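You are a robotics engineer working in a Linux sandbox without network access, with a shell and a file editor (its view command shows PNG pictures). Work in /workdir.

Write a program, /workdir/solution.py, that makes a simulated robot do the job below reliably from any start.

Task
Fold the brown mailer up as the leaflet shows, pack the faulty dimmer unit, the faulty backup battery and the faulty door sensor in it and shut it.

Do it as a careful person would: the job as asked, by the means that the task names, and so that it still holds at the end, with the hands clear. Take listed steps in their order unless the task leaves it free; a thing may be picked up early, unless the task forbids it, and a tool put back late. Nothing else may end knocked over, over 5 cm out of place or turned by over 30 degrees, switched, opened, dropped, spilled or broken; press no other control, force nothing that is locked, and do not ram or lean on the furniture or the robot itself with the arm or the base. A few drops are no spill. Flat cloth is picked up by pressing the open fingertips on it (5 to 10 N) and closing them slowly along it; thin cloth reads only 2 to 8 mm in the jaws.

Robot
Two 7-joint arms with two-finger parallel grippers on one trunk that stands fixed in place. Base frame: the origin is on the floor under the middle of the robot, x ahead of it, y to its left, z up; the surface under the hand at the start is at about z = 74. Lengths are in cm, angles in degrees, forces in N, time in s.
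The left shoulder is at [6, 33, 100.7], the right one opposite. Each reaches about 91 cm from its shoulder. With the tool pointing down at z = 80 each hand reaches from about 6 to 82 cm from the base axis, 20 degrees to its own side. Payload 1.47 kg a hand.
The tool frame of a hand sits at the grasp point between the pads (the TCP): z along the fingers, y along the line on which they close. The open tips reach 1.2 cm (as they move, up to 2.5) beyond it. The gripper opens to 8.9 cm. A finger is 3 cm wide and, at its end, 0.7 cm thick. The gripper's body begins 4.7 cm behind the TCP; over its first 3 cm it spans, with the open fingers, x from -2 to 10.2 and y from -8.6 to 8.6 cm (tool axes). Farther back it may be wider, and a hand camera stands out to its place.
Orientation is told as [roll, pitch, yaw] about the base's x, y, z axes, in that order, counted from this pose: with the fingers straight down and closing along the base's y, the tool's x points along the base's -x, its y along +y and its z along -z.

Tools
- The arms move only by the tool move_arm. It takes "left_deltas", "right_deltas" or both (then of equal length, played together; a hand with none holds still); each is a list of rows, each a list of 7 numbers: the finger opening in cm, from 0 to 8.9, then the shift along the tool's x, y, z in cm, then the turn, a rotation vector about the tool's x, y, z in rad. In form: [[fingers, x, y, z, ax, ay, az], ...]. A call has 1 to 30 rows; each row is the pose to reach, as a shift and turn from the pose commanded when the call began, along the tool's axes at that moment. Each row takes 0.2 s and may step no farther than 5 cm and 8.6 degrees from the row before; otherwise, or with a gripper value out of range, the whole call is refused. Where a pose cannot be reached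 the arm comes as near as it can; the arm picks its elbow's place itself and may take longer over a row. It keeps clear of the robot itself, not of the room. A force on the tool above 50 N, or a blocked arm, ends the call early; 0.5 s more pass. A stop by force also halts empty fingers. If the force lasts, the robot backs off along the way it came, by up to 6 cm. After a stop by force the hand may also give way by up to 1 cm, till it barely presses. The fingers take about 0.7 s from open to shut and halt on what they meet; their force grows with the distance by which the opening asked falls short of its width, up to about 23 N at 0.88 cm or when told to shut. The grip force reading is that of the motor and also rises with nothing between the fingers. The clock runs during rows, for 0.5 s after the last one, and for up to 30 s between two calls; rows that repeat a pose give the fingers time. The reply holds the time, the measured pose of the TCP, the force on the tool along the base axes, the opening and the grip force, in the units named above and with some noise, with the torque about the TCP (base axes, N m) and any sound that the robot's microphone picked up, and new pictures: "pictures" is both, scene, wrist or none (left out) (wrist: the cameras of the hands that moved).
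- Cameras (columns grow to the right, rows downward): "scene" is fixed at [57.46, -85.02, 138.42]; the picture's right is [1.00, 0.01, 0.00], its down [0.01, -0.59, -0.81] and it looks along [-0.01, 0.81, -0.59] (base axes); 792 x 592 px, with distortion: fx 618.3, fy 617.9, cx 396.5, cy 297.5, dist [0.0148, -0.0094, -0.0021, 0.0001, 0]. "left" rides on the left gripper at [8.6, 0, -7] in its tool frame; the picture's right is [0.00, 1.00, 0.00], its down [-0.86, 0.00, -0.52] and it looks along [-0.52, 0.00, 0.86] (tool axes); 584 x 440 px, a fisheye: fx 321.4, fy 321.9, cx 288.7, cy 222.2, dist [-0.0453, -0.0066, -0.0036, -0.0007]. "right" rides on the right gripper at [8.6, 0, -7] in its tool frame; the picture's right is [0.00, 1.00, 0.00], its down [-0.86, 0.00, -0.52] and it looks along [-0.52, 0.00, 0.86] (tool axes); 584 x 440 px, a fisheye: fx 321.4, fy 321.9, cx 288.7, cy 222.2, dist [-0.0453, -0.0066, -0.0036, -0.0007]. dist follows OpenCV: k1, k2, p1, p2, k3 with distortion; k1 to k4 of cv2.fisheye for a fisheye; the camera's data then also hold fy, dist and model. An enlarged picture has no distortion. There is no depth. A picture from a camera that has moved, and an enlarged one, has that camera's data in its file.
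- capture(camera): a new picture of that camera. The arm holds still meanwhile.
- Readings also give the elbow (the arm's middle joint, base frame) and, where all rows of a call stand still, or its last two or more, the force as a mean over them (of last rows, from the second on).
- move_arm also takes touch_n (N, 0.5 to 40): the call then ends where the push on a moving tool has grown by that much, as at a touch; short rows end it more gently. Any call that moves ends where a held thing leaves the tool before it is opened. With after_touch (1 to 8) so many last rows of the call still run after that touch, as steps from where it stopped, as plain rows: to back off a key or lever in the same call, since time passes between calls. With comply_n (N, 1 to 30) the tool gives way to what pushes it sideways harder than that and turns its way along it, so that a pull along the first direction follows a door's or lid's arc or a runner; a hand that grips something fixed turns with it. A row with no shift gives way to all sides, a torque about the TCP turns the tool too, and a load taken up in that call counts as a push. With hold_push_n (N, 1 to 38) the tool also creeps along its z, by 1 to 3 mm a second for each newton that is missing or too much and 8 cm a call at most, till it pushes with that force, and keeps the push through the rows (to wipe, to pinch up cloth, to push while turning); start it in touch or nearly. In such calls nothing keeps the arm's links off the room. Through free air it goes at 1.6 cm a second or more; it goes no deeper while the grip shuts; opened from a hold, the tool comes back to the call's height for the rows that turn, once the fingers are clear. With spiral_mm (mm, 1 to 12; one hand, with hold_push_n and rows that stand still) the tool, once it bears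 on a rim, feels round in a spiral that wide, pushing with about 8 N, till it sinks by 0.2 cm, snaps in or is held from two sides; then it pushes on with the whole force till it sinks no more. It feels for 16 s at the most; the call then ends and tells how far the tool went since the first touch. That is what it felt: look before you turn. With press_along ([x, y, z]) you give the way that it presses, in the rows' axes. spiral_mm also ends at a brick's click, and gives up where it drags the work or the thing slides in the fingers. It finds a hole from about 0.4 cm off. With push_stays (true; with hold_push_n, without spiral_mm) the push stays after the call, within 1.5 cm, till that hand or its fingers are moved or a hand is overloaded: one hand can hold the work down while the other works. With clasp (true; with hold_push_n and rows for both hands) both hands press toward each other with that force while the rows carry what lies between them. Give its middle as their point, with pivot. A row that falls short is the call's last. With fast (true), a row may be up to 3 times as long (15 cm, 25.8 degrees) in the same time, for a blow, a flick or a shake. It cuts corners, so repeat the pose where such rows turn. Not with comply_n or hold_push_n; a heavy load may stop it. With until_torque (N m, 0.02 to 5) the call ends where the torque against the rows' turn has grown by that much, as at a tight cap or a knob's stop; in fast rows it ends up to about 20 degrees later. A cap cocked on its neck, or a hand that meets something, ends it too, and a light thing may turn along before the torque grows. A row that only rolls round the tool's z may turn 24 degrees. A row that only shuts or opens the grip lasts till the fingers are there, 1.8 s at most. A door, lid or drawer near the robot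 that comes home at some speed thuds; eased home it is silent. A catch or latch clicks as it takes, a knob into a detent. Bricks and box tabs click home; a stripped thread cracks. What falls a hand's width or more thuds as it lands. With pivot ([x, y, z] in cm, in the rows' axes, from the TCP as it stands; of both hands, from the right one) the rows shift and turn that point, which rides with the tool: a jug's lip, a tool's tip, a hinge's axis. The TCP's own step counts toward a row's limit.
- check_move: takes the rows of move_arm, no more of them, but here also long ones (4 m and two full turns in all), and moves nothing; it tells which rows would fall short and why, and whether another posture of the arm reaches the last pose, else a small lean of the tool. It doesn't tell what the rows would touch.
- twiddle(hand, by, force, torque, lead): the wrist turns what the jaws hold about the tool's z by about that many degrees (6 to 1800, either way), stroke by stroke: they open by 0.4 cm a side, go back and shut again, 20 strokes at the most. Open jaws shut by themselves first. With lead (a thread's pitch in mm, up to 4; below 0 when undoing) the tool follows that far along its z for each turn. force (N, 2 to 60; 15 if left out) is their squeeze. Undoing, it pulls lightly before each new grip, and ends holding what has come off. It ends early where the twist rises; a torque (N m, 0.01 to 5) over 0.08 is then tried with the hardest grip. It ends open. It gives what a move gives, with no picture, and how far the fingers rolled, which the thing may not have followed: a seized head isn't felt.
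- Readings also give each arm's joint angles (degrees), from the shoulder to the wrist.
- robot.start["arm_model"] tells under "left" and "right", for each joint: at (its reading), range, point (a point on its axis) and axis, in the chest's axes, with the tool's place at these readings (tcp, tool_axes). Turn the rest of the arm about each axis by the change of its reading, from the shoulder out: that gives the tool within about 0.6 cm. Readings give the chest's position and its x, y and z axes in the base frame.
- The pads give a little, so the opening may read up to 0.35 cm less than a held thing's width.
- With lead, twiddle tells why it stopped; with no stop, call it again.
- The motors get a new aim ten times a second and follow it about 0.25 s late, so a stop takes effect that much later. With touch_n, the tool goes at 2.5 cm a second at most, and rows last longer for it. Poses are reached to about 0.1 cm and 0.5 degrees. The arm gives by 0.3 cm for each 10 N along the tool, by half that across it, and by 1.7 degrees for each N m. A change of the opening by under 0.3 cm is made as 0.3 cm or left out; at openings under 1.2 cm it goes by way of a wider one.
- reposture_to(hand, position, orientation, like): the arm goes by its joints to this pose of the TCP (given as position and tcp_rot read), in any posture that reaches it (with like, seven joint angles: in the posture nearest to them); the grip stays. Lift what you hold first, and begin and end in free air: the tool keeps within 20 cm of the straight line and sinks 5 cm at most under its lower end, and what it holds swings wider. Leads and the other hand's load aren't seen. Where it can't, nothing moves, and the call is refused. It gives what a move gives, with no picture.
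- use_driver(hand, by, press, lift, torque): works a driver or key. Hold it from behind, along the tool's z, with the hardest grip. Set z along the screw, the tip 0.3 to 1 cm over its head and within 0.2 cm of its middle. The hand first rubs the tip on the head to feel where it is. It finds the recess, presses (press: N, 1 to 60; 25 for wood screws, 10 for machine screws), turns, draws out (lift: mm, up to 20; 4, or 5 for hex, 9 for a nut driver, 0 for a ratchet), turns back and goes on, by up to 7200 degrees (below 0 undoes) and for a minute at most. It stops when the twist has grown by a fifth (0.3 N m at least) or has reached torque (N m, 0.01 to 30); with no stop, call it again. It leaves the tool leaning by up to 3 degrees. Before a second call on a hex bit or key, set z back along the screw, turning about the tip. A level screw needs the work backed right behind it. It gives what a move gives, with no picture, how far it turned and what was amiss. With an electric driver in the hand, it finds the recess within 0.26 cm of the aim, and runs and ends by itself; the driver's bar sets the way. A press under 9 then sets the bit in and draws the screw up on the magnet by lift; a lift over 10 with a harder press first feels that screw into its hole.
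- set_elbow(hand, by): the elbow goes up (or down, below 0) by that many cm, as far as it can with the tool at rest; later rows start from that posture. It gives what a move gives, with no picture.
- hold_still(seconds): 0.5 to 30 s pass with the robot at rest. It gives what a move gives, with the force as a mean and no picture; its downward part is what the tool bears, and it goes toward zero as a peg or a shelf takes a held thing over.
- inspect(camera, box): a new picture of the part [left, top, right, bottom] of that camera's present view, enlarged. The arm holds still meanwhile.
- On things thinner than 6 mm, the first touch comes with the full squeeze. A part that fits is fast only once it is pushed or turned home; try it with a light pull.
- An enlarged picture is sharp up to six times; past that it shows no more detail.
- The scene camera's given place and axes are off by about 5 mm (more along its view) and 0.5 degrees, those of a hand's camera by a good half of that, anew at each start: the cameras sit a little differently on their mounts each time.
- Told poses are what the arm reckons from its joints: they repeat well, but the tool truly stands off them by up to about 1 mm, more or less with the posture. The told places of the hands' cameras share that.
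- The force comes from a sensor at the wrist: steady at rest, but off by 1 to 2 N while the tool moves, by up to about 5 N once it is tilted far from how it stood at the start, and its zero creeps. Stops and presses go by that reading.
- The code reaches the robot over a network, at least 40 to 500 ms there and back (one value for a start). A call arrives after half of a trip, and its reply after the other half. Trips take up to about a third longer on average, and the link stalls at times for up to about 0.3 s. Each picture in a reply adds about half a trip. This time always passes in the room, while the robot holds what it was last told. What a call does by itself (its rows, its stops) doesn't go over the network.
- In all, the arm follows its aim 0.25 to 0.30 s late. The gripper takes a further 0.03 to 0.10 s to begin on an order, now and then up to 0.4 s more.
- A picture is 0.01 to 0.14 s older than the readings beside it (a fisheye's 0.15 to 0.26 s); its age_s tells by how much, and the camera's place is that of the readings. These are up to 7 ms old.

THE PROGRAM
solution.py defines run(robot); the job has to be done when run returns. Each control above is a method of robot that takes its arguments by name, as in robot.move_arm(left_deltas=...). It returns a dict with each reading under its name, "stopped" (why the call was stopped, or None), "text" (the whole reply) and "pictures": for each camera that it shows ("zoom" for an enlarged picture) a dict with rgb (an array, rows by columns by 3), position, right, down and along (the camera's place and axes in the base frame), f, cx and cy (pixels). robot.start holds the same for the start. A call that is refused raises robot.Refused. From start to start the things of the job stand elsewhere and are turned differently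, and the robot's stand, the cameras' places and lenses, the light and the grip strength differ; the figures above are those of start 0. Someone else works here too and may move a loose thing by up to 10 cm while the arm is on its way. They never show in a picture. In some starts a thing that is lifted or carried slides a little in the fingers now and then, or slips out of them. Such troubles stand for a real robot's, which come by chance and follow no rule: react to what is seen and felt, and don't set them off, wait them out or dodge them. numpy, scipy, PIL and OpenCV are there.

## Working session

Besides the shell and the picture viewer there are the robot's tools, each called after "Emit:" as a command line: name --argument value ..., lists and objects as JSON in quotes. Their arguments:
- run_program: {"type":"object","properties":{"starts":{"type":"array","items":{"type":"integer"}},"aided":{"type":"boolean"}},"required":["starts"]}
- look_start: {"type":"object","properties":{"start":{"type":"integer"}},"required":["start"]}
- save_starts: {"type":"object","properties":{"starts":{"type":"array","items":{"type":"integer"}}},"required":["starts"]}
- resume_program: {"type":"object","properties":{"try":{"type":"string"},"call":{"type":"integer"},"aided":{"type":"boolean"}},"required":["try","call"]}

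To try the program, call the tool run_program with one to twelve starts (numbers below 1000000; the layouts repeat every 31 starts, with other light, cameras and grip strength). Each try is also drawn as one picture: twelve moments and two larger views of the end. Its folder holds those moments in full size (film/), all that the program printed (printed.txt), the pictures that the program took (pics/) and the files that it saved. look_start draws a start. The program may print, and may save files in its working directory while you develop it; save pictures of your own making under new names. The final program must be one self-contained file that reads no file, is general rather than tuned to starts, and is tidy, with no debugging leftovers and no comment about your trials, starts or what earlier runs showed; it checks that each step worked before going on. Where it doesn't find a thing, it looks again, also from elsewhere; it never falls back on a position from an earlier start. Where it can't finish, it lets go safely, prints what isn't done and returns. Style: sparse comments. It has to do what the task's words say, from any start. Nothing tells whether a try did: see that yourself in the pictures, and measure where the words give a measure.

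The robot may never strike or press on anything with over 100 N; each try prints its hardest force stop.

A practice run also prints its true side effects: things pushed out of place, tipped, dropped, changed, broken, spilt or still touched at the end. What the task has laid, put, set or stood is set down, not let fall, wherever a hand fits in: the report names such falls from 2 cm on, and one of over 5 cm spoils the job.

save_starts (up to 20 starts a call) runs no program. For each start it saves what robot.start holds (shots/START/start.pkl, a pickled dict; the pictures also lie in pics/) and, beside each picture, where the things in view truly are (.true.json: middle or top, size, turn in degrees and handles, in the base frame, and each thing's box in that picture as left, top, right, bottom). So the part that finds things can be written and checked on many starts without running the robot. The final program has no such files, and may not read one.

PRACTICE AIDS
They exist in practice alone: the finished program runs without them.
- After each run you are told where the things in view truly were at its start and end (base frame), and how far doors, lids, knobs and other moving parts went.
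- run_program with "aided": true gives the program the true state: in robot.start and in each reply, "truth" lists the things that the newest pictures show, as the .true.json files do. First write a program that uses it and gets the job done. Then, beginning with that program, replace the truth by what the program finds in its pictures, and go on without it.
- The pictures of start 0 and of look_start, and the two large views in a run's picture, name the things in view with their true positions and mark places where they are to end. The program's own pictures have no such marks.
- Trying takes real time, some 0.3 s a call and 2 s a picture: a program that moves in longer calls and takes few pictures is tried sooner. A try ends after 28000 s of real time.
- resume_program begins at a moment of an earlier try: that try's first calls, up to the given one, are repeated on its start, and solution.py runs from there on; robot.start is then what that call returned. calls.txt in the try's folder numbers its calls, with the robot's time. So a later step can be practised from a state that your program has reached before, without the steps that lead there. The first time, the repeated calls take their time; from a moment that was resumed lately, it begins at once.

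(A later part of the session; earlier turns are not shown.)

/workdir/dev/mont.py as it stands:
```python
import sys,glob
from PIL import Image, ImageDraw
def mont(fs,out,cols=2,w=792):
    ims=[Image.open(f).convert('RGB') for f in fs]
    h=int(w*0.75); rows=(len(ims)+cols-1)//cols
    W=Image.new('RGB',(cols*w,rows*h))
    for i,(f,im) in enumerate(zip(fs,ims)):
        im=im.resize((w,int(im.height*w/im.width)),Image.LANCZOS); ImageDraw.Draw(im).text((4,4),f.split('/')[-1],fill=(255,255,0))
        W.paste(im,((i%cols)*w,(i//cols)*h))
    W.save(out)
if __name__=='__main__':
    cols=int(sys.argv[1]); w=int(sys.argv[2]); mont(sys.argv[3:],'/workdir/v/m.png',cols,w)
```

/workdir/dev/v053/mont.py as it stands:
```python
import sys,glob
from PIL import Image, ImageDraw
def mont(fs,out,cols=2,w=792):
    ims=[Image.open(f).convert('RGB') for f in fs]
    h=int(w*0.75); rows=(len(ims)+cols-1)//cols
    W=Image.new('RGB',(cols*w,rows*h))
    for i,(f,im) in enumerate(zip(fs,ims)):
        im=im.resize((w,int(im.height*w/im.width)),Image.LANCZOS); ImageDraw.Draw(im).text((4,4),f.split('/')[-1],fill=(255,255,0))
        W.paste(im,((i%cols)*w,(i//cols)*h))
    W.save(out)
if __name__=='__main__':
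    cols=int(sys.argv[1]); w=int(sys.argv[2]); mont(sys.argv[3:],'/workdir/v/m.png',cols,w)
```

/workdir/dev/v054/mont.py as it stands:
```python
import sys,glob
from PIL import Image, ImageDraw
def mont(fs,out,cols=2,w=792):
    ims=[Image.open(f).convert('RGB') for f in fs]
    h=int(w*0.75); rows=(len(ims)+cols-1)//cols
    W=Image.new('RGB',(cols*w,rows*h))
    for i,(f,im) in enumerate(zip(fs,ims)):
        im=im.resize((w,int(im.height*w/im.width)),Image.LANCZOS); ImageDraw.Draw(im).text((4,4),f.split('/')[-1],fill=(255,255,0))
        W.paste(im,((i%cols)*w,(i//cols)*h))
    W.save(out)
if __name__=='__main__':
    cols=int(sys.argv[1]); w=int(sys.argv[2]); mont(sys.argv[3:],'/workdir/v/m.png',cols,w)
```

Emit:
run_program --starts '[1023,2016,3010,4003,5027,6023,7016,8010,9004,10028,11022,12016]' --aided false

```text
start 1023: the program ran to its end; ended at 1046 s after 493 calls; force stops 1, the hardest at 50 N; side effects: none; picture: runs/054_start1023/film.png
truly, at the start (base frame, cm): brown mailer middle [59.4, -13.0, 74.1], turned -7.0 degrees; faulty dimmer unit middle [48.8, 17.3, 74.9], turned 123.0 degrees; brown mailer inside top [59.5, -12.6, 74.3], turned -7.0 degrees; faulty backup battery middle [74.1, 37.5, 74.8], turned 1.0 degrees; faulty door sensor middle [52.5, -38.4, 74.8], turned -176.0 degrees; brown mailer left lid wing middle [51.3, 6.1, 74.1], turned to 0.0 degrees (shut 90.0, open 0.0); brown mailer left front ear middle [47.5, -20.5, 74.1], turned to -0.0 degrees (shut 90.0, open 0.0); brown mailer left wall top middle [43.1, -10.9, 74.1], turned to -0.0 degrees (shut 90.0, open 0.0); brown mailer left inner wall middle [39.2, -10.4, 74.1], turned to -0.0 degrees (shut 90.0, open 0.0); brown mailer left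 outer wall middle [47.0, -11.4, 74.1], turned to -0.0 degrees (shut 90.0, open 0.0); brown mailer left back ear middle [49.7, -2.8, 74.1], turned to 0.0 degrees (shut 90.0, open 0.0); brown mailer tuck flap middle [62.7, 13.3, 74.1], turned to -0.0 degrees (shut 90.0, open 0.0); brown mailer lid middle [61.7, 4.8, 74.1], turned to -0.0 degrees (shut 90.0, open 0.0); brown mailer front wall middle [58.3, -21.9, 74.1], turned to 0.0 degrees (shut 90.0, open 0.0); brown mailer back wall middle [60.6, -4.0, 74.1], turned to -0.0 degrees (shut 90.0, open 0.0); brown mailer right front ear middle [69.1, -23.2, 74.1], turned to -0.0 degrees (shut 90.0, open 0.0)
truly, at the end (base frame, cm): brown mailer left wall top middle [53.0, -5.5, 81.5], turned to 82.0 degrees (shut 90.0, open 0.0); brown mailer right wall top middle [52.9, -22.5, 81.5], turned to 82.1 degrees (shut 90.0, open 0.0); brown mailer left outer wall middle [53.0, -5.1, 77.8], turned to 89.7 degrees (shut 90.0, open 0.0); brown mailer right outer wall middle [52.9, -22.8, 77.8], turned to 89.7 degrees (shut 90.0, open 0.0); brown mailer left inner wall middle [53.0, -5.9, 78.0], turned to 97.4 degrees (shut 90.0, open 0.0); brown mailer right inner wall middle [52.9, -22.1, 78.0], turned to 97.3 degrees (shut 90.0, open 0.0); brown mailer lid middle [53.0, -14.0, 81.2], turned to 91.5 degrees (shut 90.0, open 0.0); brown mailer front wall middle [47.5, -14.0, 77.8], turned to 89.3 degrees (shut 90.0, open 0.0); brown mailer tuck flap middle [47.8, -14.0, 77.7], turned to 88.2 degrees (shut 90.0, open 0.0)
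truly, parts that move: brown mailer left lid wing turns from 90 (shut) to 0 (open) degrees: 0 at the start, 0 to 161 on the way, 94.2 at the end; brown mailer left front ear turns from 90 (shut) to 0 (open) degrees: -0 at the start, -0 to 158.4 on the way, 89.5 at the end; brown mailer left wall top turns from 90 (shut) to 0 (open) degrees: -0 at the start, -1 to 98.2 on the way, 82 at the end; brown mailer left inner wall turns from 90 (shut) to 0 (open) degrees: -0 at the start, -0 to 104.4 on the way, 97.4 at the end; brown mailer left outer wall turns from 90 (shut) to 0 (open) degrees: -0 at the start, -0.3 to 90.3 on the way, 89.7 at the end; brown mailer left back ear turns from 90 (shut) to 0 (open) degrees: 0 at the start, -76.7 to 152.8 on the way, 89.5 at the end; brown mailer tuck flap turns from 90 (shut) to 0 (open) degrees: -0 at the start, -0.4 to 121.7 on the way, 88.2 at the end; brown mailer lid turns from 90 (shut) to 0 (open) degrees: -0 at the start, -0.4 to 91.5 on the way, 91.5 at the end
An item has slipped out of the fingers.
Setback at hold front right: stopped in row 6 (right hand): the force on the tool passed its limit at 50 N (the readings are from after the stop); the commanded pose is now the measured one.

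start 2016: the program ran to its end; ended at 879 s after 465 calls; force stops 0; side effects: none; picture: runs/054_start2016/film.png
truly, at the start (base frame, cm): brown mailer middle [59.4, -0.3, 74.1], turned -141.0 degrees; faulty dimmer unit middle [48.8, 16.7, 74.9], turned -37.0 degrees; brown mailer inside top [59.7, -0.6, 74.3], turned -141.0 degrees; faulty backup battery middle [60.2, 24.1, 74.8], turned 72.0 degrees; faulty door sensor middle [69.1, -38.2, 74.8], turned -47.0 degrees; brown mailer right inner wall middle [43.6, -13.1, 74.1], turned to 0.0 degrees (shut 90.0, open 0.0); brown mailer right wall top middle [46.6, -10.7, 74.1], turned to 0.0 degrees (shut 90.0, open 0.0); brown mailer right outer wall middle [49.7, -8.2, 74.1], turned to -0.0 degrees (shut 90.0, open 0.0); brown mailer right back ear middle [56.6, -14.1, 74.1], turned to 0.0 degrees (shut 90.0, open 0.0); brown mailer right front ear middle [45.4, -0.2, 74.1], turned to -0.0 degrees (shut 90.0, open 0.0); brown mailer front wall middle [53.8, 6.7, 74.1], turned to 0.0 degrees (shut 90.0, open 0.0); brown mailer right lid wing middle [62.6, -20.8, 74.1], turned to 0.0 degrees (shut 90.0, open 0.0); brown mailer left front ear middle [62.3, 13.5, 74.1], turned to -0.0 degrees (shut 90.0, open 0.0); brown mailer back wall middle [65.1, -7.4, 74.1], turned to -0.0 degrees (shut 90.0, open 0.0); brown mailer lid middle [70.7, -14.3, 74.1], turned to -0.0 degrees (shut 90.0, open 0.0); brown mailer left outer wall middle [69.2, 7.5, 74.1], turned to -0.0 degrees (shut 90.0, open 0.0)
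truly, at the end (base frame, cm): brown mailer right wall top middle [52.9, -22.5, 81.5], turned to 81.7 degrees (shut 90.0, open 0.0); brown mailer left wall top middle [52.9, -5.5, 81.5], turned to 81.3 degrees (shut 90.0, open 0.0); brown mailer right outer wall middle [52.9, -22.9, 77.8], turned to 89.7 degrees (shut 90.0, open 0.0); brown mailer left outer wall middle [52.9, -5.2, 77.8], turned to 89.7 degrees (shut 90.0, open 0.0); brown mailer right inner wall middle [52.9, -22.2, 78.0], turned to 97.7 degrees (shut 90.0, open 0.0); brown mailer left inner wall middle [52.9, -5.9, 78.0], turned to 98.0 degrees (shut 90.0, open 0.0); brown mailer lid middle [52.9, -14.0, 81.2], turned to 91.5 degrees (shut 90.0, open 0.0); brown mailer front wall middle [47.5, -14.0, 77.8], turned to 89.3 degrees (shut 90.0, open 0.0)
truly, parts that move: brown mailer right inner wall turns from 90 (shut) to 0 (open) degrees: 0 at the start, -0.2 to 110 on the way, 97.7 at the end; brown mailer right wall top turns from 90 (shut) to 0 (open) degrees: 0 at the start, -0.1 to 98.2 on the way, 81.7 at the end; brown mailer right outer wall turns from 90 (shut) to 0 (open) degrees: -0 at the start, -0.7 to 90.3 on the way, 89.7 at the end; brown mailer right back ear turns from 90 (shut) to 0 (open) degrees: 0 at the start, -76 to 155.2 on the way, 89.5 at the end; brown mailer right front ear turns from 90 (shut) to 0 (open) degrees: -0 at the start, -0 to 153.6 on the way, 89.5 at the end; brown mailer front wall turns from 90 (shut) to 0 (open) degrees: 0 at the start, -3.8 to 89.9 on the way, 89.3 at the end; brown mailer right lid wing turns from 90 (shut) to 0 (open) degrees: 0 at the start, 0 to 162.8 on the way, 94.4 at the end; brown mailer left front ear turns from 90 (shut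) to 0 (open) degrees: -0 at the start, -0 to 161.1 on the way, 89.5 at the end

start 3010: the program ran to its end; ended at 937 s after 489 calls; force stops 0; side effects: none; picture: runs/054_start3010/film.png
truly, at the start (base frame, cm): brown mailer middle [60.8, -7.5, 74.1], turned 48.0 degrees; faulty dimmer unit middle [59.5, 40.8, 74.9], turned -84.0 degrees; brown mailer inside top [60.5, -7.2, 74.3], turned 48.0 degrees; faulty backup battery middle [74.5, 32.8, 74.8], turned 8.0 degrees; faulty door sensor middle [55.7, -31.9, 74.8], turned 12.0 degrees; brown mailer left inner wall middle [47.1, -22.6, 74.1], turned to 0.0 degrees (shut 90.0, open 0.0); brown mailer left wall top middle [49.7, -19.7, 74.1], turned to 0.0 degrees (shut 90.0, open 0.0); brown mailer left outer wall middle [52.4, -16.7, 74.1], turned to -0.0 degrees (shut 90.0, open 0.0); brown mailer left back ear middle [46.9, -9.5, 74.1], turned to 0.0 degrees (shut 90.0, open 0.0); brown mailer tuck flap middle [41.3, 10.3, 74.1], turned to -0.0 degrees (shut 90.0, open 0.0); brown mailer left lid wing middle [40.6, -3.1, 74.1], turned to 0.0 degrees (shut 90.0, open 0.0); brown mailer right lid wing middle [54.6, 12.3, 74.1], turned to 0.0 degrees (shut 90.0, open 0.0); brown mailer left front ear middle [60.1, -21.5, 74.1], turned to -0.0 degrees (shut 90.0, open 0.0); brown mailer lid middle [47.6, 4.6, 74.1], turned to -0.0 degrees (shut 90.0, open 0.0); brown mailer back wall middle [54.1, -1.4, 74.1], turned to -0.0 degrees (shut 90.0, open 0.0); brown mailer right back ear middle [61.6, 6.6, 74.1], turned to 0.0 degrees (shut 90.0, open 0.0)
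truly, at the end (base frame, cm): brown mailer left wall top middle [53.3, -5.5, 81.5], turned to 81.5 degrees (shut 90.0, open 0.0); brown mailer right wall top middle [53.2, -22.5, 81.5], turned to 81.8 degrees (shut 90.0, open 0.0); brown mailer left outer wall middle [53.3, -5.1, 77.8], turned to 89.7 degrees (shut 90.0, open 0.0); brown mailer right outer wall middle [53.2, -22.8, 77.8], turned to 89.7 degrees (shut 90.0, open 0.0); brown mailer left inner wall middle [53.3, -5.8, 78.0], turned to 97.9 degrees (shut 90.0, open 0.0); brown mailer right inner wall middle [53.2, -22.1, 78.0], turned to 97.6 degrees (shut 90.0, open 0.0); brown mailer lid middle [53.2, -14.0, 81.2], turned to 91.5 degrees (shut 90.0, open 0.0); brown mailer front wall middle [47.8, -13.9, 77.8], turned to 89.3 degrees (shut 90.0, open 0.0)
truly, parts that move: brown mailer left inner wall turns from 90 (shut) to 0 (open) degrees: 0 at the start, 0 to 110.5 on the way, 97.9 at the end; brown mailer left wall top turns from 90 (shut) to 0 (open) degrees: 0 at the start, -1 to 99.1 on the way, 81.5 at the end; brown mailer left outer wall turns from 90 (shut) to 0 (open) degrees: -0 at the start, -0.4 to 90.3 on the way, 89.7 at the end; brown mailer left back ear turns from 90 (shut) to 0 (open) degrees: 0 at the start, -76.4 to 152.6 on the way, 89.5 at the end; brown mailer tuck flap turns from 90 (shut) to 0 (open) degrees: -0 at the start, -0.8 to 114.7 on the way, 88.2 at the end; brown mailer left lid wing turns from 90 (shut) to 0 (open) degrees: 0 at the start, 0 to 163.6 on the way, 95.4 at the end; brown mailer right lid wing turns from 90 (shut) to 0 (open) degrees: 0 at the start, 0 to 161.8 on the way, 93.9 at the end; brown mailer left front ear turns from 90 (shut) to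 0 (open) degrees: -0 at the start, -0 to 161.3 on the way, 89.5 at the end

start 4003: the program ran to its end; ended at 953 s after 499 calls; force stops 0; side effects: none; picture: runs/054_start4003/film.png
truly, at the start (base frame, cm): brown mailer middle [65.3, -5.0, 74.1], turned 71.0 degrees; faulty dimmer unit middle [55.4, 14.8, 74.9], turned -61.0 degrees; brown mailer inside top [64.9, -4.9, 74.3], turned 71.0 degrees; faulty backup battery middle [55.8, 34.1, 74.8], turned -20.0 degrees; faulty door sensor middle [52.9, -39.4, 74.8], turned -21.0 degrees; brown mailer left lid wing middle [45.0, -9.0, 74.1], turned to 0.0 degrees (shut 90.0, open 0.0); brown mailer right lid wing middle [51.8, 10.7, 74.1], turned to 0.0 degrees (shut 90.0, open 0.0); brown mailer left back ear middle [53.3, -12.4, 74.1], turned to 0.0 degrees (shut 90.0, open 0.0); brown mailer tuck flap middle [40.3, 3.7, 74.1], turned to -0.0 degrees (shut 90.0, open 0.0); brown mailer lid middle [48.4, 0.9, 74.1], turned to -0.0 degrees (shut 90.0, open 0.0); brown mailer left inner wall middle [58.6, -24.3, 74.1], turned to 0.0 degrees (shut 90.0, open 0.0); brown mailer left wall top middle [59.9, -20.6, 74.1], turned to 0.0 degrees (shut 90.0, open 0.0); brown mailer left outer wall middle [61.2, -16.8, 74.1], turned to -0.0 degrees (shut 90.0, open 0.0); brown mailer right back ear middle [60.5, 8.2, 74.1], turned to 0.0 degrees (shut 90.0, open 0.0); brown mailer back wall middle [56.8, -2.0, 74.1], turned to -0.0 degrees (shut 90.0, open 0.0); brown mailer left front ear middle [70.2, -18.2, 74.1], turned to -0.0 degrees (shut 90.0, open 0.0)
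truly, at the end (base frame, cm): brown mailer right wall top middle [53.0, -22.5, 81.5], turned to 82.9 degrees (shut 90.0, open 0.0); brown mailer left wall top middle [53.1, -5.5, 81.5], turned to 81.7 degrees (shut 90.0, open 0.0); brown mailer right outer wall middle [53.0, -22.8, 77.8], turned to 89.7 degrees (shut 90.0, open 0.0); brown mailer left outer wall middle [53.1, -5.1, 77.8], turned to 89.7 degrees (shut 90.0, open 0.0); brown mailer right inner wall middle [53.0, -22.1, 77.9], turned to 96.5 degrees (shut 90.0, open 0.0); brown mailer left inner wall middle [53.1, -5.9, 78.0], turned to 97.6 degrees (shut 90.0, open 0.0); brown mailer lid middle [53.1, -14.0, 81.2], turned to 91.5 degrees (shut 90.0, open 0.0); brown mailer front wall middle [47.6, -14.0, 77.8], turned to 89.3 degrees (shut 90.0, open 0.0)
truly, parts that move: brown mailer left lid wing turns from 90 (shut) to 0 (open) degrees: 0 at the start, 0 to 162.2 on the way, 94.8 at the end; brown mailer right lid wing turns from 90 (shut) to 0 (open) degrees: 0 at the start, -0.9 to 161.9 on the way, 91.2 at the end; brown mailer left back ear turns from 90 (shut) to 0 (open) degrees: 0 at the start, -76.6 to 153.1 on the way, 89.5 at the end; brown mailer tuck flap turns from 90 (shut) to 0 (open) degrees: -0 at the start, -0.3 to 115.2 on the way, 88.2 at the end; brown mailer lid turns from 90 (shut) to 0 (open) degrees: -0 at the start, -0.8 to 91.5 on the way, 91.5 at the end; brown mailer left inner wall turns from 90 (shut) to 0 (open) degrees: 0 at the start, 0 to 106.3 on the way, 97.6 at the end; brown mailer left wall top turns from 90 (shut) to 0 (open) degrees: 0 at the start, -1.1 to 98.4 on the way, 81.7 at the end; brown mailer left outer wall turns from 90 (shut) to 0 (open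) degrees: -0 at the start, -0.2 to 90.3 on the way, 89.7 at the end

start 5027: the program ran to its end; ended at 983 s after 504 calls; force stops 0; side effects: none; picture: runs/054_start5027/film.png
truly, at the start (base frame, cm): brown mailer middle [54.5, -3.1, 74.1], turned -106.0 degrees; faulty dimmer unit middle [71.5, 16.6, 74.9], turned 134.0 degrees; brown mailer inside top [54.9, -3.2, 74.3], turned -106.0 degrees; faulty backup battery middle [72.3, 28.1, 74.8], turned -56.0 degrees; faulty door sensor middle [59.6, -34.6, 74.8], turned -165.0 degrees; brown mailer right front ear middle [42.9, -11.2, 74.1], turned to -0.0 degrees (shut 90.0, open 0.0); brown mailer right wall top middle [49.9, -19.0, 74.1], turned to 0.0 degrees (shut 90.0, open 0.0); brown mailer right outer wall middle [51.0, -15.2, 74.1], turned to -0.0 degrees (shut 90.0, open 0.0); brown mailer right inner wall middle [48.9, -22.8, 74.1], turned to 0.0 degrees (shut 90.0, open 0.0); brown mailer front wall middle [45.8, -0.7, 74.1], turned to -0.0 degrees (shut 90.0, open 0.0); brown mailer right back ear middle [60.0, -16.1, 74.1], turned to 0.0 degrees (shut 90.0, open 0.0); brown mailer back wall middle [63.2, -5.6, 74.1], turned to -0.0 degrees (shut 90.0, open 0.0); brown mailer right lid wing middle [68.8, -18.1, 74.1], turned to 0.0 degrees (shut 90.0, open 0.0); brown mailer left front ear middle [48.9, 9.8, 74.1], turned to -0.0 degrees (shut 90.0, open 0.0); brown mailer left outer wall middle [57.9, 8.9, 74.1], turned to -0.0 degrees (shut 90.0, open 0.0); brown mailer lid middle [71.7, -8.1, 74.1], turned to -0.0 degrees (shut 90.0, open 0.0)
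truly, at the end (base frame, cm): brown mailer right wall top middle [52.9, -22.6, 81.5], turned to 81.2 degrees (shut 90.0, open 0.0); brown mailer left wall top middle [53.0, -5.6, 81.5], turned to 81.8 degrees (shut 90.0, open 0.0); brown mailer right outer wall middle [52.9, -22.9, 77.8], turned to 89.7 degrees (shut 90.0, open 0.0); brown mailer left outer wall middle [53.0, -5.2, 77.8], turned to 89.7 degrees (shut 90.0, open 0.0); brown mailer right inner wall middle [52.9, -22.2, 78.0], turned to 98.1 degrees (shut 90.0, open 0.0); brown mailer left inner wall middle [53.0, -6.0, 78.0], turned to 97.6 degrees (shut 90.0, open 0.0); brown mailer lid middle [53.0, -14.1, 81.2], turned to 91.5 degrees (shut 90.0, open 0.0); brown mailer front wall middle [47.5, -14.1, 77.8], turned to 89.3 degrees (shut 90.0, open 0.0)
truly, parts that move: brown mailer right front ear turns from 90 (shut) to 0 (open) degrees: -0 at the start, -0 to 159.3 on the way, 89.5 at the end; brown mailer right wall top turns from 90 (shut) to 0 (open) degrees: 0 at the start, 0 to 98.1 on the way, 81.2 at the end; brown mailer right outer wall turns from 90 (shut) to 0 (open) degrees: -0 at the start, -1.3 to 90.3 on the way, 89.7 at the end; brown mailer right inner wall turns from 90 (shut) to 0 (open) degrees: 0 at the start, 0 to 109.3 on the way, 98.1 at the end; brown mailer front wall turns from 90 (shut) to 0 (open) degrees: -0 at the start, -4 to 90.3 on the way, 89.3 at the end; brown mailer right back ear turns from 90 (shut) to 0 (open) degrees: 0 at the start, -76.6 to 154.1 on the way, 89.5 at the end; brown mailer back wall turns from 90 (shut) to 0 (open) degrees: -0 at the start, -1.1 to 162 on the way, 91 at the end; brown mailer right lid wing turns from 90 (shut) to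 0 (open) degrees: 0 at the start, 0 to 161.6 on the way, 93.8 at the end
An item has slipped out of the fingers.
Setback at pack dimmer: its check failed.

start 6023: the program ran to its end; ended at 949 s after 496 calls; force stops 0; side effects: none; picture: runs/054_start6023/film.png
truly, at the start (base frame, cm): brown mailer middle [51.0, -12.2, 74.1], turned -104.0 degrees; faulty dimmer unit middle [55.8, 25.2, 74.9], turned 119.0 degrees; brown mailer inside top [51.4, -12.3, 74.3], turned -104.0 degrees; faulty backup battery middle [74.4, 11.0, 74.8], turned 122.0 degrees; faulty door sensor middle [77.6, -36.1, 74.8], turned 148.0 degrees; brown mailer left inner wall middle [55.9, 7.6, 74.1], turned to 0.0 degrees (shut 90.0, open 0.0); brown mailer left front ear middle [45.0, 0.5, 74.1], turned to -0.0 degrees (shut 90.0, open 0.0); brown mailer right front ear middle [39.8, -20.6, 74.1], turned to -0.0 degrees (shut 90.0, open 0.0); brown mailer left wall top middle [55.0, 3.8, 74.1], turned to 0.0 degrees (shut 90.0, open 0.0); brown mailer right outer wall middle [48.0, -24.3, 74.1], turned to -0.0 degrees (shut 90.0, open 0.0); brown mailer right wall top middle [47.1, -28.2, 74.1], turned to 0.0 degrees (shut 90.0, open 0.0); brown mailer left outer wall middle [54.0, 0.0, 74.1], turned to -0.0 degrees (shut 90.0, open 0.0); brown mailer front wall middle [42.3, -10.0, 74.1], turned to -0.0 degrees (shut 90.0, open 0.0); brown mailer right inner wall middle [46.1, -32.0, 74.1], turned to 0.0 degrees (shut 90.0, open 0.0); brown mailer right back ear middle [57.1, -24.9, 74.1], turned to 0.0 degrees (shut 90.0, open 0.0); brown mailer back wall middle [59.8, -14.3, 74.1], turned to -0.0 degrees (shut 90.0, open 0.0)
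truly, at the end (base frame, cm): brown mailer middle [53.2, -14.1, 74.1], turned -90.0 degrees; brown mailer right wall top middle [53.3, -22.6, 81.5], turned to 81.9 degrees (shut 90.0, open 0.0); brown mailer left wall top middle [53.2, -5.5, 81.5], turned to 81.7 degrees (shut 90.0, open 0.0); brown mailer right outer wall middle [53.3, -22.9, 77.8], turned to 89.7 degrees (shut 90.0, open 0.0); brown mailer left outer wall middle [53.2, -5.2, 77.8], turned to 89.7 degrees (shut 90.0, open 0.0); brown mailer right inner wall middle [53.3, -22.2, 78.0], turned to 97.5 degrees (shut 90.0, open 0.0); brown mailer left inner wall middle [53.2, -5.9, 78.0], turned to 97.6 degrees (shut 90.0, open 0.0); brown mailer right lid wing middle [53.5, -21.6, 78.5], turned to 93.3 degrees (shut 90.0, open 0.0); brown mailer lid middle [53.3, -14.1, 81.2], turned to 91.5 degrees (shut 90.0, open 0.0); brown mailer front wall middle [47.8, -14.1, 77.8], turned to 89.3 degrees (shut 90.0, open 0.0); brown mailer tuck flap middle [48.1, -14.1, 77.7], turned to 88.2 degrees (shut 90.0, open 0.0); brown mailer back wall middle [58.6, -14.1, 77.8], turned to 91.0 degrees (shut 90.0, open 0.0)
truly, parts that move: brown mailer left inner wall turns from 90 (shut) to 0 (open) degrees: 0 at the start, 0 to 110.3 on the way, 97.6 at the end; brown mailer left front ear turns from 90 (shut) to 0 (open) degrees: -0 at the start, -0 to 157.3 on the way, 89.5 at the end; brown mailer right front ear turns from 90 (shut) to 0 (open) degrees: -0 at the start, -0 to 165.3 on the way, 89.5 at the end; brown mailer left wall top turns from 90 (shut) to 0 (open) degrees: 0 at the start, -1 to 98.4 on the way, 81.7 at the end; brown mailer right outer wall turns from 90 (shut) to 0 (open) degrees: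 -0 at the start, -2.1 to 90.4 on the way, 89.7 at the end; brown mailer right wall top turns from 90 (shut) to 0 (open) degrees: 0 at the start, 0 to 98 on the way, 81.9 at the end; brown mailer left outer wall turns from 90 (shut) to 0 (open) degrees: -0 at the start, -0.3 to 90.3 on the way, 89.7 at the end; brown mailer front wall turns from 90 (shut) to 0 (open) degrees: -0 at the start, -3.7 to 90.3 on the way, 89.3 at the end
An item has slipped out of the fingers.
Setback at pack battery: its check failed.

start 7016: the program ran to its end; ended at 844 s after 506 calls; force stops 0; side effects: none; picture: runs/054_start7016/film.png
truly, at the start (base frame, cm): brown mailer middle [51.3, 2.5, 74.1], turned -71.0 degrees; faulty dimmer unit middle [68.7, 24.4, 74.9], turned -41.0 degrees; brown mailer inside top [51.7, 2.7, 74.3], turned -71.0 degrees; faulty backup battery middle [70.4, 38.9, 74.8], turned -57.0 degrees; faulty door sensor middle [57.5, -39.3, 74.8], turned 136.0 degrees; brown mailer right front ear middle [46.4, -10.7, 74.1], turned to -0.0 degrees (shut 90.0, open 0.0); brown mailer left inner wall middle [44.7, 21.8, 74.1], turned to 0.0 degrees (shut 90.0, open 0.0); brown mailer left wall top middle [46.0, 18.1, 74.1], turned to 0.0 degrees (shut 90.0, open 0.0); brown mailer right outer wall middle [55.4, -9.3, 74.1], turned to -0.0 degrees (shut 90.0, open 0.0); brown mailer right wall top middle [56.7, -13.1, 74.1], turned to 0.0 degrees (shut 90.0, open 0.0); brown mailer left outer wall middle [47.3, 14.3, 74.1], turned to -0.0 degrees (shut 90.0, open 0.0); brown mailer right inner wall middle [57.9, -16.8, 74.1], turned to 0.0 degrees (shut 90.0, open 0.0); brown mailer front wall middle [42.8, -0.4, 74.1], turned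 to -0.0 degrees (shut 90.0, open 0.0); brown mailer left front ear middle [39.3, 9.9, 74.1], turned to -0.0 degrees (shut 90.0, open 0.0); brown mailer left back ear middle [56.2, 15.7, 74.1], turned to 0.0 degrees (shut 90.0, open 0.0); brown mailer right back ear middle [63.3, -4.9, 74.1], turned to 0.0 degrees (shut 90.0, open 0.0)
truly, at the end (base frame, cm): brown mailer middle [53.0, -14.0, 74.1], turned -90.0 degrees; brown mailer right wall top middle [53.0, -22.5, 81.5], turned to 83.3 degrees (shut 90.0, open 0.0); brown mailer left wall top middle [53.1, -5.5, 81.5], turned to 81.2 degrees (shut 90.0, open 0.0); brown mailer right outer wall middle [53.0, -22.9, 77.8], turned to 89.7 degrees (shut 90.0, open 0.0); brown mailer left outer wall middle [53.1, -5.2, 77.8], turned to 89.7 degrees (shut 90.0, open 0.0); brown mailer right inner wall middle [53.0, -22.1, 77.9], turned to 96.1 degrees (shut 90.0, open 0.0); brown mailer left inner wall middle [53.1, -5.9, 78.0], turned to 98.2 degrees (shut 90.0, open 0.0); brown mailer lid middle [53.0, -14.0, 81.2], turned to 91.5 degrees (shut 90.0, open 0.0); brown mailer front wall middle [47.6, -14.0, 77.8], turned to 89.3 degrees (shut 90.0, open 0.0)
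truly, parts that move: brown mailer right front ear turns from 90 (shut) to 0 (open) degrees: -0 at the start, -0 to 155.8 on the way, 89.5 at the end; brown mailer left inner wall turns from 90 (shut) to 0 (open) degrees: 0 at the start, 0 to 110.8 on the way, 98.2 at the end; brown mailer left wall top turns from 90 (shut) to 0 (open) degrees: 0 at the start, -1 to 98.6 on the way, 81.2 at the end; brown mailer right outer wall turns from 90 (shut) to 0 (open) degrees: -0 at the start, -0.7 to 90.3 on the way, 89.7 at the end; brown mailer right wall top turns from 90 (shut) to 0 (open) degrees: 0 at the start, 0 to 98.2 on the way, 83.3 at the end; brown mailer left outer wall turns from 90 (shut) to 0 (open) degrees: -0 at the start, -0.3 to 90.3 on the way, 89.7 at the end; brown mailer right inner wall turns from 90 (shut) to 0 (open) degrees: 0 at the start, 0 to 99.2 on the way, 96.1 at the end; brown mailer front wall turns from 90 (shut) to 0 (open) degrees: -0 at the start, -3.6 to 90 on the way, 89.3 at the end
An item has slipped out of the fingers.
Setback at pack battery: its check failed.

start 8010: the program ran to its end; ended at 835 s after 469 calls; force stops 0; side effects: none; picture: runs/054_start8010/film.png
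truly, at the start (base frame, cm): brown mailer middle [59.4, 6.1, 74.1], turned -55.0 degrees; faulty dimmer unit middle [57.1, 34.1, 74.9], turned -62.0 degrees; brown mailer inside top [59.7, 6.3, 74.3], turned -55.0 degrees; faulty backup battery middle [67.7, 33.0, 74.8], turned -109.0 degrees; faulty door sensor middle [59.6, -19.1, 74.8], turned 65.0 degrees; brown mailer front wall middle [52.0, 0.9, 74.1], turned to 0.0 degrees (shut 90.0, open 0.0); brown mailer right front ear middle [58.3, -8.0, 74.1], turned to -0.0 degrees (shut 90.0, open 0.0); brown mailer left front ear middle [45.8, 9.9, 74.1], turned to -0.0 degrees (shut 90.0, open 0.0); brown mailer left inner wall middle [47.7, 22.8, 74.1], turned to 0.0 degrees (shut 90.0, open 0.0); brown mailer left wall top middle [49.9, 19.6, 74.1], turned to 0.0 degrees (shut 90.0, open 0.0); brown mailer right outer wall middle [66.5, -4.2, 74.1], turned to -0.0 degrees (shut 90.0, open 0.0); brown mailer left outer wall middle [52.2, 16.3, 74.1], turned to -0.0 degrees (shut 90.0, open 0.0); brown mailer right wall top middle [68.8, -7.4, 74.1], turned to 0.0 degrees (shut 90.0, open 0.0); brown mailer right inner wall middle [71.1, -10.7, 74.1], turned to 0.0 degrees (shut 90.0, open 0.0); brown mailer left back ear middle [60.4, 20.1, 74.1], turned to 0.0 degrees (shut 90.0, open 0.0); brown mailer back wall middle [66.8, 11.3, 74.1], turned to -0.0 degrees (shut 90.0, open 0.0)
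truly, at the end (base frame, cm): brown mailer left wall top middle [55.0, -5.4, 81.5], turned to 81.3 degrees (shut 90.0, open 0.0); brown mailer right wall top middle [55.2, -22.4, 81.5], turned to 81.1 degrees (shut 90.0, open 0.0); brown mailer left outer wall middle [55.0, -5.1, 77.8], turned to 89.7 degrees (shut 90.0, open 0.0); brown mailer right outer wall middle [55.2, -22.8, 77.8], turned to 89.7 degrees (shut 90.0, open 0.0); brown mailer left inner wall middle [55.0, -5.8, 78.0], turned to 98.0 degrees (shut 90.0, open 0.0); brown mailer right inner wall middle [55.2, -22.1, 78.0], turned to 98.2 degrees (shut 90.0, open 0.0); brown mailer lid middle [55.1, -13.9, 81.2], turned to 91.5 degrees (shut 90.0, open 0.0); brown mailer front wall middle [49.7, -14.0, 77.8], turned to 89.3 degrees (shut 90.0, open 0.0); brown mailer tuck flap middle [50.0, -14.0, 77.7], turned to 88.2 degrees (shut 90.0, open 0.0)
truly, parts that move: brown mailer front wall turns from 90 (shut) to 0 (open) degrees: 0 at the start, -3.4 to 89.9 on the way, 89.3 at the end; brown mailer right front ear turns from 90 (shut) to 0 (open) degrees: -0 at the start, -0 to 165.9 on the way, 89.5 at the end; brown mailer left front ear turns from 90 (shut) to 0 (open) degrees: -0 at the start, -0 to 160.7 on the way, 89.5 at the end; brown mailer left inner wall turns from 90 (shut) to 0 (open) degrees: 0 at the start, 0 to 109.8 on the way, 98 at the end; brown mailer left wall top turns from 90 (shut) to 0 (open) degrees: 0 at the start, -1 to 98.3 on the way, 81.3 at the end; brown mailer right outer wall turns from 90 (shut) to 0 (open) degrees: -0 at the start, -2.2 to 90.4 on the way, 89.7 at the end; brown mailer left outer wall turns from 90 (shut) to 0 (open) degrees: -0 at the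 start, -0.3 to 90.3 on the way, 89.7 at the end; brown mailer right wall top turns from 90 (shut) to 0 (open) degrees: 0 at the start, 0 to 98.1 on the way, 81.1 at the end

start 9004: the program ran to its end; ended at 690 s after 382 calls; force stops 0; side effects: none; picture: runs/054_start9004/film.png
truly, at the start (base frame, cm): brown mailer middle [63.5, 7.1, 74.1], turned 108.0 degrees; faulty dimmer unit middle [54.1, 54.7, 74.9], turned 46.0 degrees; brown mailer inside top [63.1, 7.0, 74.3], turned 108.0 degrees; faulty backup battery middle [84.1, 43.9, 74.8], turned 71.0 degrees; faulty door sensor middle [50.9, -21.2, 74.8], turned -146.0 degrees; brown mailer left lid wing middle [49.7, -8.3, 74.1], turned to 0.0 degrees (shut 90.0, open 0.0); brown mailer tuck flap middle [38.3, -1.0, 74.1], turned to -0.0 degrees (shut 90.0, open 0.0); brown mailer lid middle [46.4, 1.6, 74.1], turned to -0.0 degrees (shut 90.0, open 0.0); brown mailer left back ear middle [58.4, -6.0, 74.1], turned to 0.0 degrees (shut 90.0, open 0.0); brown mailer back wall middle [54.9, 4.3, 74.1], turned to -0.0 degrees (shut 90.0, open 0.0); brown mailer right inner wall middle [57.2, 26.6, 74.1], turned to 0.0 degrees (shut 90.0, open 0.0); brown mailer right lid wing middle [43.3, 11.5, 74.1], turned to 0.0 degrees (shut 90.0, open 0.0); brown mailer right wall top middle [58.5, 22.8, 74.1], turned to 0.0 degrees (shut 90.0, open 0.0); brown mailer left outer wall middle [67.4, -4.8, 74.1], turned to -0.0 degrees (shut 90.0, open 0.0); brown mailer left wall top middle [68.6, -8.6, 74.1], turned to 0.0 degrees (shut 90.0, open 0.0); brown mailer right back ear middle [51.7, 14.8, 74.1], turned to 0.0 degrees (shut 90.0, open 0.0)
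truly, at the end (base frame, cm): brown mailer middle [54.0, 33.3, 74.1], turned -89.0 degrees; faulty dimmer unit middle [49.0, 47.2, 74.9], turned 91.0 degrees; brown mailer inside top [54.4, 33.3, 74.3], turned -89.0 degrees; faulty backup battery middle [54.6, 29.9, 75.1], turned 1.0 degrees; faulty door sensor middle [53.5, 3.1, 74.8], turned 1.0 degrees; brown mailer tuck flap middle [59.5, 33.5, 95.2], turned to 0.0 degrees (shut 90.0, open 0.0); brown mailer lid middle [59.5, 33.5, 86.7], turned to 0.1 degrees (shut 90.0, open 0.0); brown mailer left lid wing middle [59.2, 43.9, 86.6], turned to 0.3 degrees (shut 90.0, open 0.0); brown mailer right lid wing middle [59.7, 23.1, 86.6], turned to 0.2 degrees (shut 90.0, open 0.0); brown mailer left wall top middle [53.8, 41.9, 81.5], turned to 80.9 degrees (shut 90.0, open 0.0); brown mailer right wall top middle [54.2, 24.8, 81.5], turned to 82.5 degrees (shut 90.0, open 0.0); brown mailer front wall middle [48.6, 33.2, 77.8], turned to 89.5 degrees (shut 90.0, open 0.0); brown mailer left inner wall middle [53.8, 41.5, 78.0], turned to 98.5 degrees (shut 90.0, open 0.0); brown mailer back wall middle [59.4, 33.5, 77.8], turned to 89.8 degrees (shut 90.0, open 0.0); brown mailer left outer wall middle [53.8, 42.2, 77.8], turned to 89.7 degrees (shut 90.0, open 0.0); brown mailer right inner wall middle [54.2, 25.2, 77.9], turned to 96.9 degrees (shut 90.0, open 0.0)
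truly, parts that move: brown mailer left lid wing turns from 90 (shut) to 0 (open) degrees: 0 at the start, 0 to 0.3 on the way, 0.3 at the end; brown mailer tuck flap turns from 90 (shut) to 0 (open) degrees: -0 at the start, -0 to -0 on the way, 0 at the end; brown mailer lid turns from 90 (shut) to 0 (open) degrees: -0 at the start, -0.1 to 4.6 on the way, 0.1 at the end; brown mailer left back ear turns from 90 (shut) to 0 (open) degrees: 0 at the start, -76.3 to 156.9 on the way, 89.5 at the end; brown mailer back wall turns from 90 (shut) to 0 (open) degrees: -0 at the start, -1.2 to 161.9 on the way, 89.8 at the end; brown mailer right inner wall turns from 90 (shut) to 0 (open) degrees: 0 at the start, 0 to 108.5 on the way, 96.9 at the end; brown mailer right lid wing turns from 90 (shut) to 0 (open) degrees: 0 at the start, 0 to 11.3 on the way, 0.2 at the end; brown mailer right wall top turns from 90 (shut) to 0 (open) degrees: 0 at the start, 0 to 98.3 on the way, 82.5 at the end
Stopped: the sensor does not go into the box. Not done: pack sensor, pack dimmer, tuck right, wing right, wing left, shut right

start 10028: the program ran to its end; ended at 839 s after 468 calls; force stops 0; side effects: none; picture: runs/054_start10028/film.png
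truly, at the start (base frame, cm): brown mailer middle [57.9, -3.9, 74.1], turned -164.0 degrees; faulty dimmer unit middle [67.5, 26.5, 74.9], turned -167.0 degrees; brown mailer inside top [58.0, -4.3, 74.3], turned -164.0 degrees; faulty backup battery middle [49.5, 23.2, 74.8], turned -178.0 degrees; faulty door sensor middle [52.8, -39.6, 74.8], turned -103.0 degrees; brown mailer right lid wing middle [52.9, -24.0, 74.1], turned to 0.0 degrees (shut 90.0, open 0.0); brown mailer right back ear middle [49.9, -15.5, 74.1], turned to 0.0 degrees (shut 90.0, open 0.0); brown mailer lid middle [62.9, -21.2, 74.1], turned to -0.0 degrees (shut 90.0, open 0.0); brown mailer right wall top middle [42.1, -8.6, 74.1], turned to -0.0 degrees (shut 90.0, open 0.0); brown mailer right inner wall middle [38.3, -9.7, 74.1], turned to -0.0 degrees (shut 90.0, open 0.0); brown mailer right outer wall middle [45.9, -7.4, 74.1], turned to -0.0 degrees (shut 90.0, open 0.0); brown mailer back wall middle [60.4, -12.6, 74.1], turned to -0.0 degrees (shut 90.0, open 0.0); brown mailer tuck flap middle [65.3, -29.3, 74.1], turned to -0.0 degrees (shut 90.0, open 0.0); brown mailer front wall middle [55.4, 4.7, 74.1], turned to 0.0 degrees (shut 90.0, open 0.0); brown mailer right front ear middle [45.0, 1.6, 74.1], turned to -0.0 degrees (shut 90.0, open 0.0); brown mailer left front ear middle [65.9, 7.7, 74.1], turned to -0.0 degrees (shut 90.0, open 0.0)
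truly, at the end (base frame, cm): brown mailer middle [53.1, -13.9, 74.1], turned -90.0 degrees; brown mailer left wall top middle [53.0, -5.4, 81.5], turned to 81.8 degrees (shut 90.0, open 0.0); brown mailer right wall top middle [53.2, -22.4, 81.5], turned to 81.3 degrees (shut 90.0, open 0.0); brown mailer left outer wall middle [53.0, -5.0, 77.8], turned to 89.7 degrees (shut 90.0, open 0.0); brown mailer right outer wall middle [53.2, -22.7, 77.8], turned to 89.7 degrees (shut 90.0, open 0.0); brown mailer left inner wall middle [53.1, -5.8, 78.0], turned to 97.6 degrees (shut 90.0, open 0.0); brown mailer right inner wall middle [53.2, -22.0, 78.0], turned to 98.1 degrees (shut 90.0, open 0.0); brown mailer lid middle [53.1, -13.9, 81.2], turned to 91.5 degrees (shut 90.0, open 0.0); brown mailer front wall middle [47.7, -13.9, 77.8], turned to 89.3 degrees (shut 90.0, open 0.0)
truly, parts that move: brown mailer right lid wing turns from 90 (shut) to 0 (open) degrees: 0 at the start, 0 to 162.4 on the way, 94.1 at the end; brown mailer right back ear turns from 90 (shut) to 0 (open) degrees: 0 at the start, -76.3 to 154.5 on the way, 89.5 at the end; brown mailer lid turns from 90 (shut) to 0 (open) degrees: -0 at the start, -0.4 to 91.5 on the way, 91.5 at the end; brown mailer right wall top turns from 90 (shut) to 0 (open) degrees: -0 at the start, -0 to 98.7 on the way, 81.3 at the end; brown mailer right inner wall turns from 90 (shut) to 0 (open) degrees: -0 at the start, -0 to 110.7 on the way, 98.1 at the end; brown mailer right outer wall turns from 90 (shut) to 0 (open) degrees: -0 at the start, -1.6 to 90.3 on the way, 89.7 at the end; brown mailer back wall turns from 90 (shut) to 0 (open) degrees: -0 at the start, -1 to 161.9 on the way, 91 at the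 end; brown mailer tuck flap turns from 90 (shut) to 0 (open) degrees: -0 at the start, -0.4 to 120.9 on the way, 88.2 at the end
Stopped: the lid does not stay shut. Not done: shut right

start 11022: the program ran to its end; ended at 969 s after 472 calls; force stops 0; side effects: none; picture: runs/054_start11022/film.png
truly, at the start (base frame, cm): brown mailer middle [62.3, 2.6, 74.1], turned 83.0 degrees; faulty dimmer unit middle [58.4, 48.6, 74.9], turned -16.0 degrees; brown mailer inside top [61.9, 2.6, 74.3], turned 83.0 degrees; faulty backup battery middle [52.5, 30.9, 74.8], turned 93.0 degrees; faulty door sensor middle [48.8, -18.0, 74.8], turned -108.0 degrees; brown mailer left lid wing middle [43.2, -5.5, 74.1], turned to 0.0 degrees (shut 90.0, open 0.0); brown mailer tuck flap middle [36.1, 5.9, 74.1], turned to -0.0 degrees (shut 90.0, open 0.0); brown mailer lid middle [44.5, 4.9, 74.1], turned to -0.0 degrees (shut 90.0, open 0.0); brown mailer left back ear middle [52.1, -7.1, 74.1], turned to 0.0 degrees (shut 90.0, open 0.0); brown mailer right inner wall middle [64.9, 22.8, 74.1], turned to 0.0 degrees (shut 90.0, open 0.0); brown mailer back wall middle [53.3, 3.7, 74.1], turned to -0.0 degrees (shut 90.0, open 0.0); brown mailer right lid wing middle [45.9, 15.2, 74.1], turned to 0.0 degrees (shut 90.0, open 0.0); brown mailer right wall top middle [64.4, 18.9, 74.1], turned to 0.0 degrees (shut 90.0, open 0.0); brown mailer right back ear middle [54.9, 14.5, 74.1], turned to 0.0 degrees (shut 90.0, open 0.0); brown mailer left outer wall middle [60.7, -9.8, 74.1], turned to -0.0 degrees (shut 90.0, open 0.0); brown mailer left wall top middle [60.2, -13.8, 74.1], turned to 0.0 degrees (shut 90.0, open 0.0)
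truly, at the end (base frame, cm): brown mailer right wall top middle [53.1, -22.6, 81.5], turned to 82.8 degrees (shut 90.0, open 0.0); brown mailer left wall top middle [53.2, -5.5, 81.5], turned to 82.7 degrees (shut 90.0, open 0.0); brown mailer left outer wall middle [53.2, -5.2, 77.8], turned to 89.7 degrees (shut 90.0, open 0.0); brown mailer right outer wall middle [53.1, -22.9, 77.8], turned to 89.7 degrees (shut 90.0, open 0.0); brown mailer left inner wall middle [53.2, -5.9, 77.9], turned to 96.7 degrees (shut 90.0, open 0.0); brown mailer right inner wall middle [53.1, -22.2, 77.9], turned to 96.6 degrees (shut 90.0, open 0.0); brown mailer right lid wing middle [53.4, -21.5, 78.5], turned to 95.2 degrees (shut 90.0, open 0.0); brown mailer lid middle [53.2, -14.0, 81.2], turned to 91.5 degrees (shut 90.0, open 0.0); brown mailer front wall middle [47.7, -14.0, 77.8], turned to 89.3 degrees (shut 90.0, open 0.0); brown mailer tuck flap middle [48.0, -14.0, 77.7], turned to 88.2 degrees (shut 90.0, open 0.0); brown mailer back wall middle [58.5, -14.1, 77.8], turned to 91.0 degrees (shut 90.0, open 0.0)
truly, parts that move: brown mailer left lid wing turns from 90 (shut) to 0 (open) degrees: 0 at the start, 0 to 161.4 on the way, 94.1 at the end; brown mailer tuck flap turns from 90 (shut) to 0 (open) degrees: -0 at the start, -1.4 to 114.9 on the way, 88.2 at the end; brown mailer lid turns from 90 (shut) to 0 (open) degrees: -0 at the start, -0.3 to 91.5 on the way, 91.5 at the end; brown mailer left back ear turns from 90 (shut) to 0 (open) degrees: 0 at the start, -76.9 to 152.8 on the way, 89.5 at the end; brown mailer right inner wall turns from 90 (shut) to 0 (open) degrees: 0 at the start, 0 to 99.7 on the way, 96.6 at the end; brown mailer back wall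 turns from 90 (shut) to 0 (open) degrees: -0 at the start, -1 to 162.1 on the way, 91 at the end; brown mailer right lid wing turns from 90 (shut) to 0 (open) degrees: 0 at the start, 0 to 163.9 on the way, 95.2 at the end; brown mailer right wall top turns from 90 (shut) to 0 (open) degrees: 0 at the start, 0 to 98.2 on the way, 82.8 at the end

start 12016: the program ran to its end; ended at 945 s after 489 calls; force stops 0; side effects: none; picture: runs/054_start12016/film.png
truly, at the start (base frame, cm): brown mailer middle [57.4, -0.1, 74.1], turned 61.0 degrees; faulty dimmer unit middle [73.7, 26.4, 74.9], turned -15.0 degrees; brown mailer inside top [57.0, 0.1, 74.3], turned 61.0 degrees; faulty backup battery middle [64.8, 37.1, 74.8], turned 75.0 degrees; faulty door sensor middle [63.7, -39.0, 74.8], turned 84.0 degrees; brown mailer right lid wing middle [46.8, 17.7, 74.1], turned to 0.0 degrees (shut 90.0, open 0.0); brown mailer left inner wall middle [47.5, -17.9, 74.1], turned to 0.0 degrees (shut 90.0, open 0.0); brown mailer right back ear middle [54.9, 13.8, 74.1], turned to -0.0 degrees (shut 90.0, open 0.0); brown mailer left wall top middle [49.4, -14.5, 74.1], turned to 0.0 degrees (shut 90.0, open 0.0); brown mailer left outer wall middle [51.3, -11.0, 74.1], turned to -0.0 degrees (shut 90.0, open 0.0); brown mailer left back ear middle [44.3, -5.2, 74.1], turned to 0.0 degrees (shut 90.0, open 0.0); brown mailer lid middle [41.7, 8.7, 74.1], turned to -0.0 degrees (shut 90.0, open 0.0); brown mailer tuck flap middle [34.2, 12.8, 74.1], turned to -0.0 degrees (shut 90.0, open 0.0); brown mailer right wall top middle [65.4, 14.4, 74.1], turned to 0.0 degrees (shut 90.0, open 0.0); brown mailer right inner wall middle [67.3, 17.8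, 74.1], turned to 0.0 degrees (shut 90.0, open 0.0); brown mailer right outer wall middle [63.4, 10.9, 74.1], turned to -0.0 degrees (shut 90.0, open 0.0)
truly, at the end (base frame, cm): brown mailer left wall top middle [52.8, -5.5, 81.5], turned to 81.5 degrees (shut 90.0, open 0.0); brown mailer right wall top middle [52.7, -22.5, 81.5], turned to 82.6 degrees (shut 90.0, open 0.0); brown mailer left outer wall middle [52.8, -5.1, 77.8], turned to 89.7 degrees (shut 90.0, open 0.0); brown mailer right outer wall middle [52.7, -22.8, 77.8], turned to 89.7 degrees (shut 90.0, open 0.0); brown mailer left inner wall middle [52.8, -5.8, 78.0], turned to 97.9 degrees (shut 90.0, open 0.0); brown mailer right inner wall middle [52.7, -22.1, 77.9], turned to 96.8 degrees (shut 90.0, open 0.0); brown mailer lid middle [52.8, -14.0, 81.2], turned to 91.5 degrees (shut 90.0, open 0.0); brown mailer front wall middle [47.3, -14.0, 77.8], turned to 89.3 degrees (shut 90.0, open 0.0)
truly, parts that move: brown mailer right lid wing turns from 90 (shut) to 0 (open) degrees: 0 at the start, 0 to 160.8 on the way, 93.3 at the end; brown mailer left inner wall turns from 90 (shut) to 0 (open) degrees: 0 at the start, 0 to 102.4 on the way, 97.9 at the end; brown mailer right back ear turns from 90 (shut) to 0 (open) degrees: -0 at the start, -76.6 to 159.2 on the way, 89.5 at the end; brown mailer left wall top turns from 90 (shut) to 0 (open) degrees: 0 at the start, -1 to 98.5 on the way, 81.5 at the end; brown mailer left outer wall turns from 90 (shut) to 0 (open) degrees: -0 at the start, -0.2 to 90.3 on the way, 89.7 at the end; brown mailer left back ear turns from 90 (shut) to 0 (open) degrees: 0 at the start, -76.6 to 155.1 on the way, 89.5 at the end; brown mailer lid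 turns from 90 (shut) to 0 (open) degrees: -0 at the start, -0.5 to 91.5 on the way, 91.5 at the end; brown mailer tuck flap turns from 90 (shut) to 0 (open) degrees: -0 at the start, -0.5 to 127.7 on the way, 88.2 at the end
```

```bash
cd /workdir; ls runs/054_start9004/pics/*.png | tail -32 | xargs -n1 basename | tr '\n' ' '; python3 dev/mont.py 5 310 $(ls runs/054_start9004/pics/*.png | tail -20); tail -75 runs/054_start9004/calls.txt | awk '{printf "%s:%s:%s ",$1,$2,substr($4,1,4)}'
```

```text
288_left.png 289_right.png 292_scene.png 293_left.png 294_right.png 305_scene.png 306_left.png 307_right.png 327_scene.png 328_left.png 329_right.png 352_scene.png 353_left.png 354_right.png 359_left.png 365_scene.png 366_left.png 367_right.png 373_left.png 378_scene.png 379_left.png 380_right.png 385_right.png 391_scene.png 392_left.png 393_right.png 399_scene.png 400_left.png 401_right.png 407_scene.png 408_left.png 409_right.png 308:557.8:move 309:558.9:move 310:561.8:move 311:564.3:move 312:569.4:repo 313:572.2:move 314:574.7:move 315:580.0:repo 316:581.2:hold 317:581.4:capt 318:581.7:capt 319:582.1:capt 320:583.6:move 321:587.6:repo 322:590.5:move 323:591.7:hold 324:591.9:capt 325:594.0:move 326:595.9:move 327:597.8:move 328:601.7:move 329:603.0:hold 330:603.1:capt 331:603.5:capt 332:603.8:capt 333:606.5:move 334:610.9:move 335:613.2:move 336:614.4:move 337:615.6:hold 338:615.8:capt 339:617.6:move 340:620.8:move 341:626.4:repo 342:627.5:hold 343:627.8:capt 344:628.1:capt 345:628.4:capt 346:629.9:move 347:633.9:repo 348:635.6:move 349:636.8:hold 350:637.0:capt 351:638.3:move 352:640.2:move 353:642.1:move 354:646.1:move 355:647.3:hold 356:647.5:capt 357:647.9:capt 358:648.2:capt 359:650.9:move 360:652.3:move 361:653.6:move 362:656.0:move 363:657.2:hold 364:657.4:capt 365:657.7:capt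 366:658.0:capt 367:661.2:move 368:662.6:move 369:664.0:move 370:666.3:move 371:667.5:hold 372:667.6:capt 373:668.0:capt 374:668.3:capt 375:671.7:move 376:673.0:move 377:674.3:move 378:676.8:move 379:678.8:move 380:680.9:move 381:684.6:move 382:689.9:repo 
```

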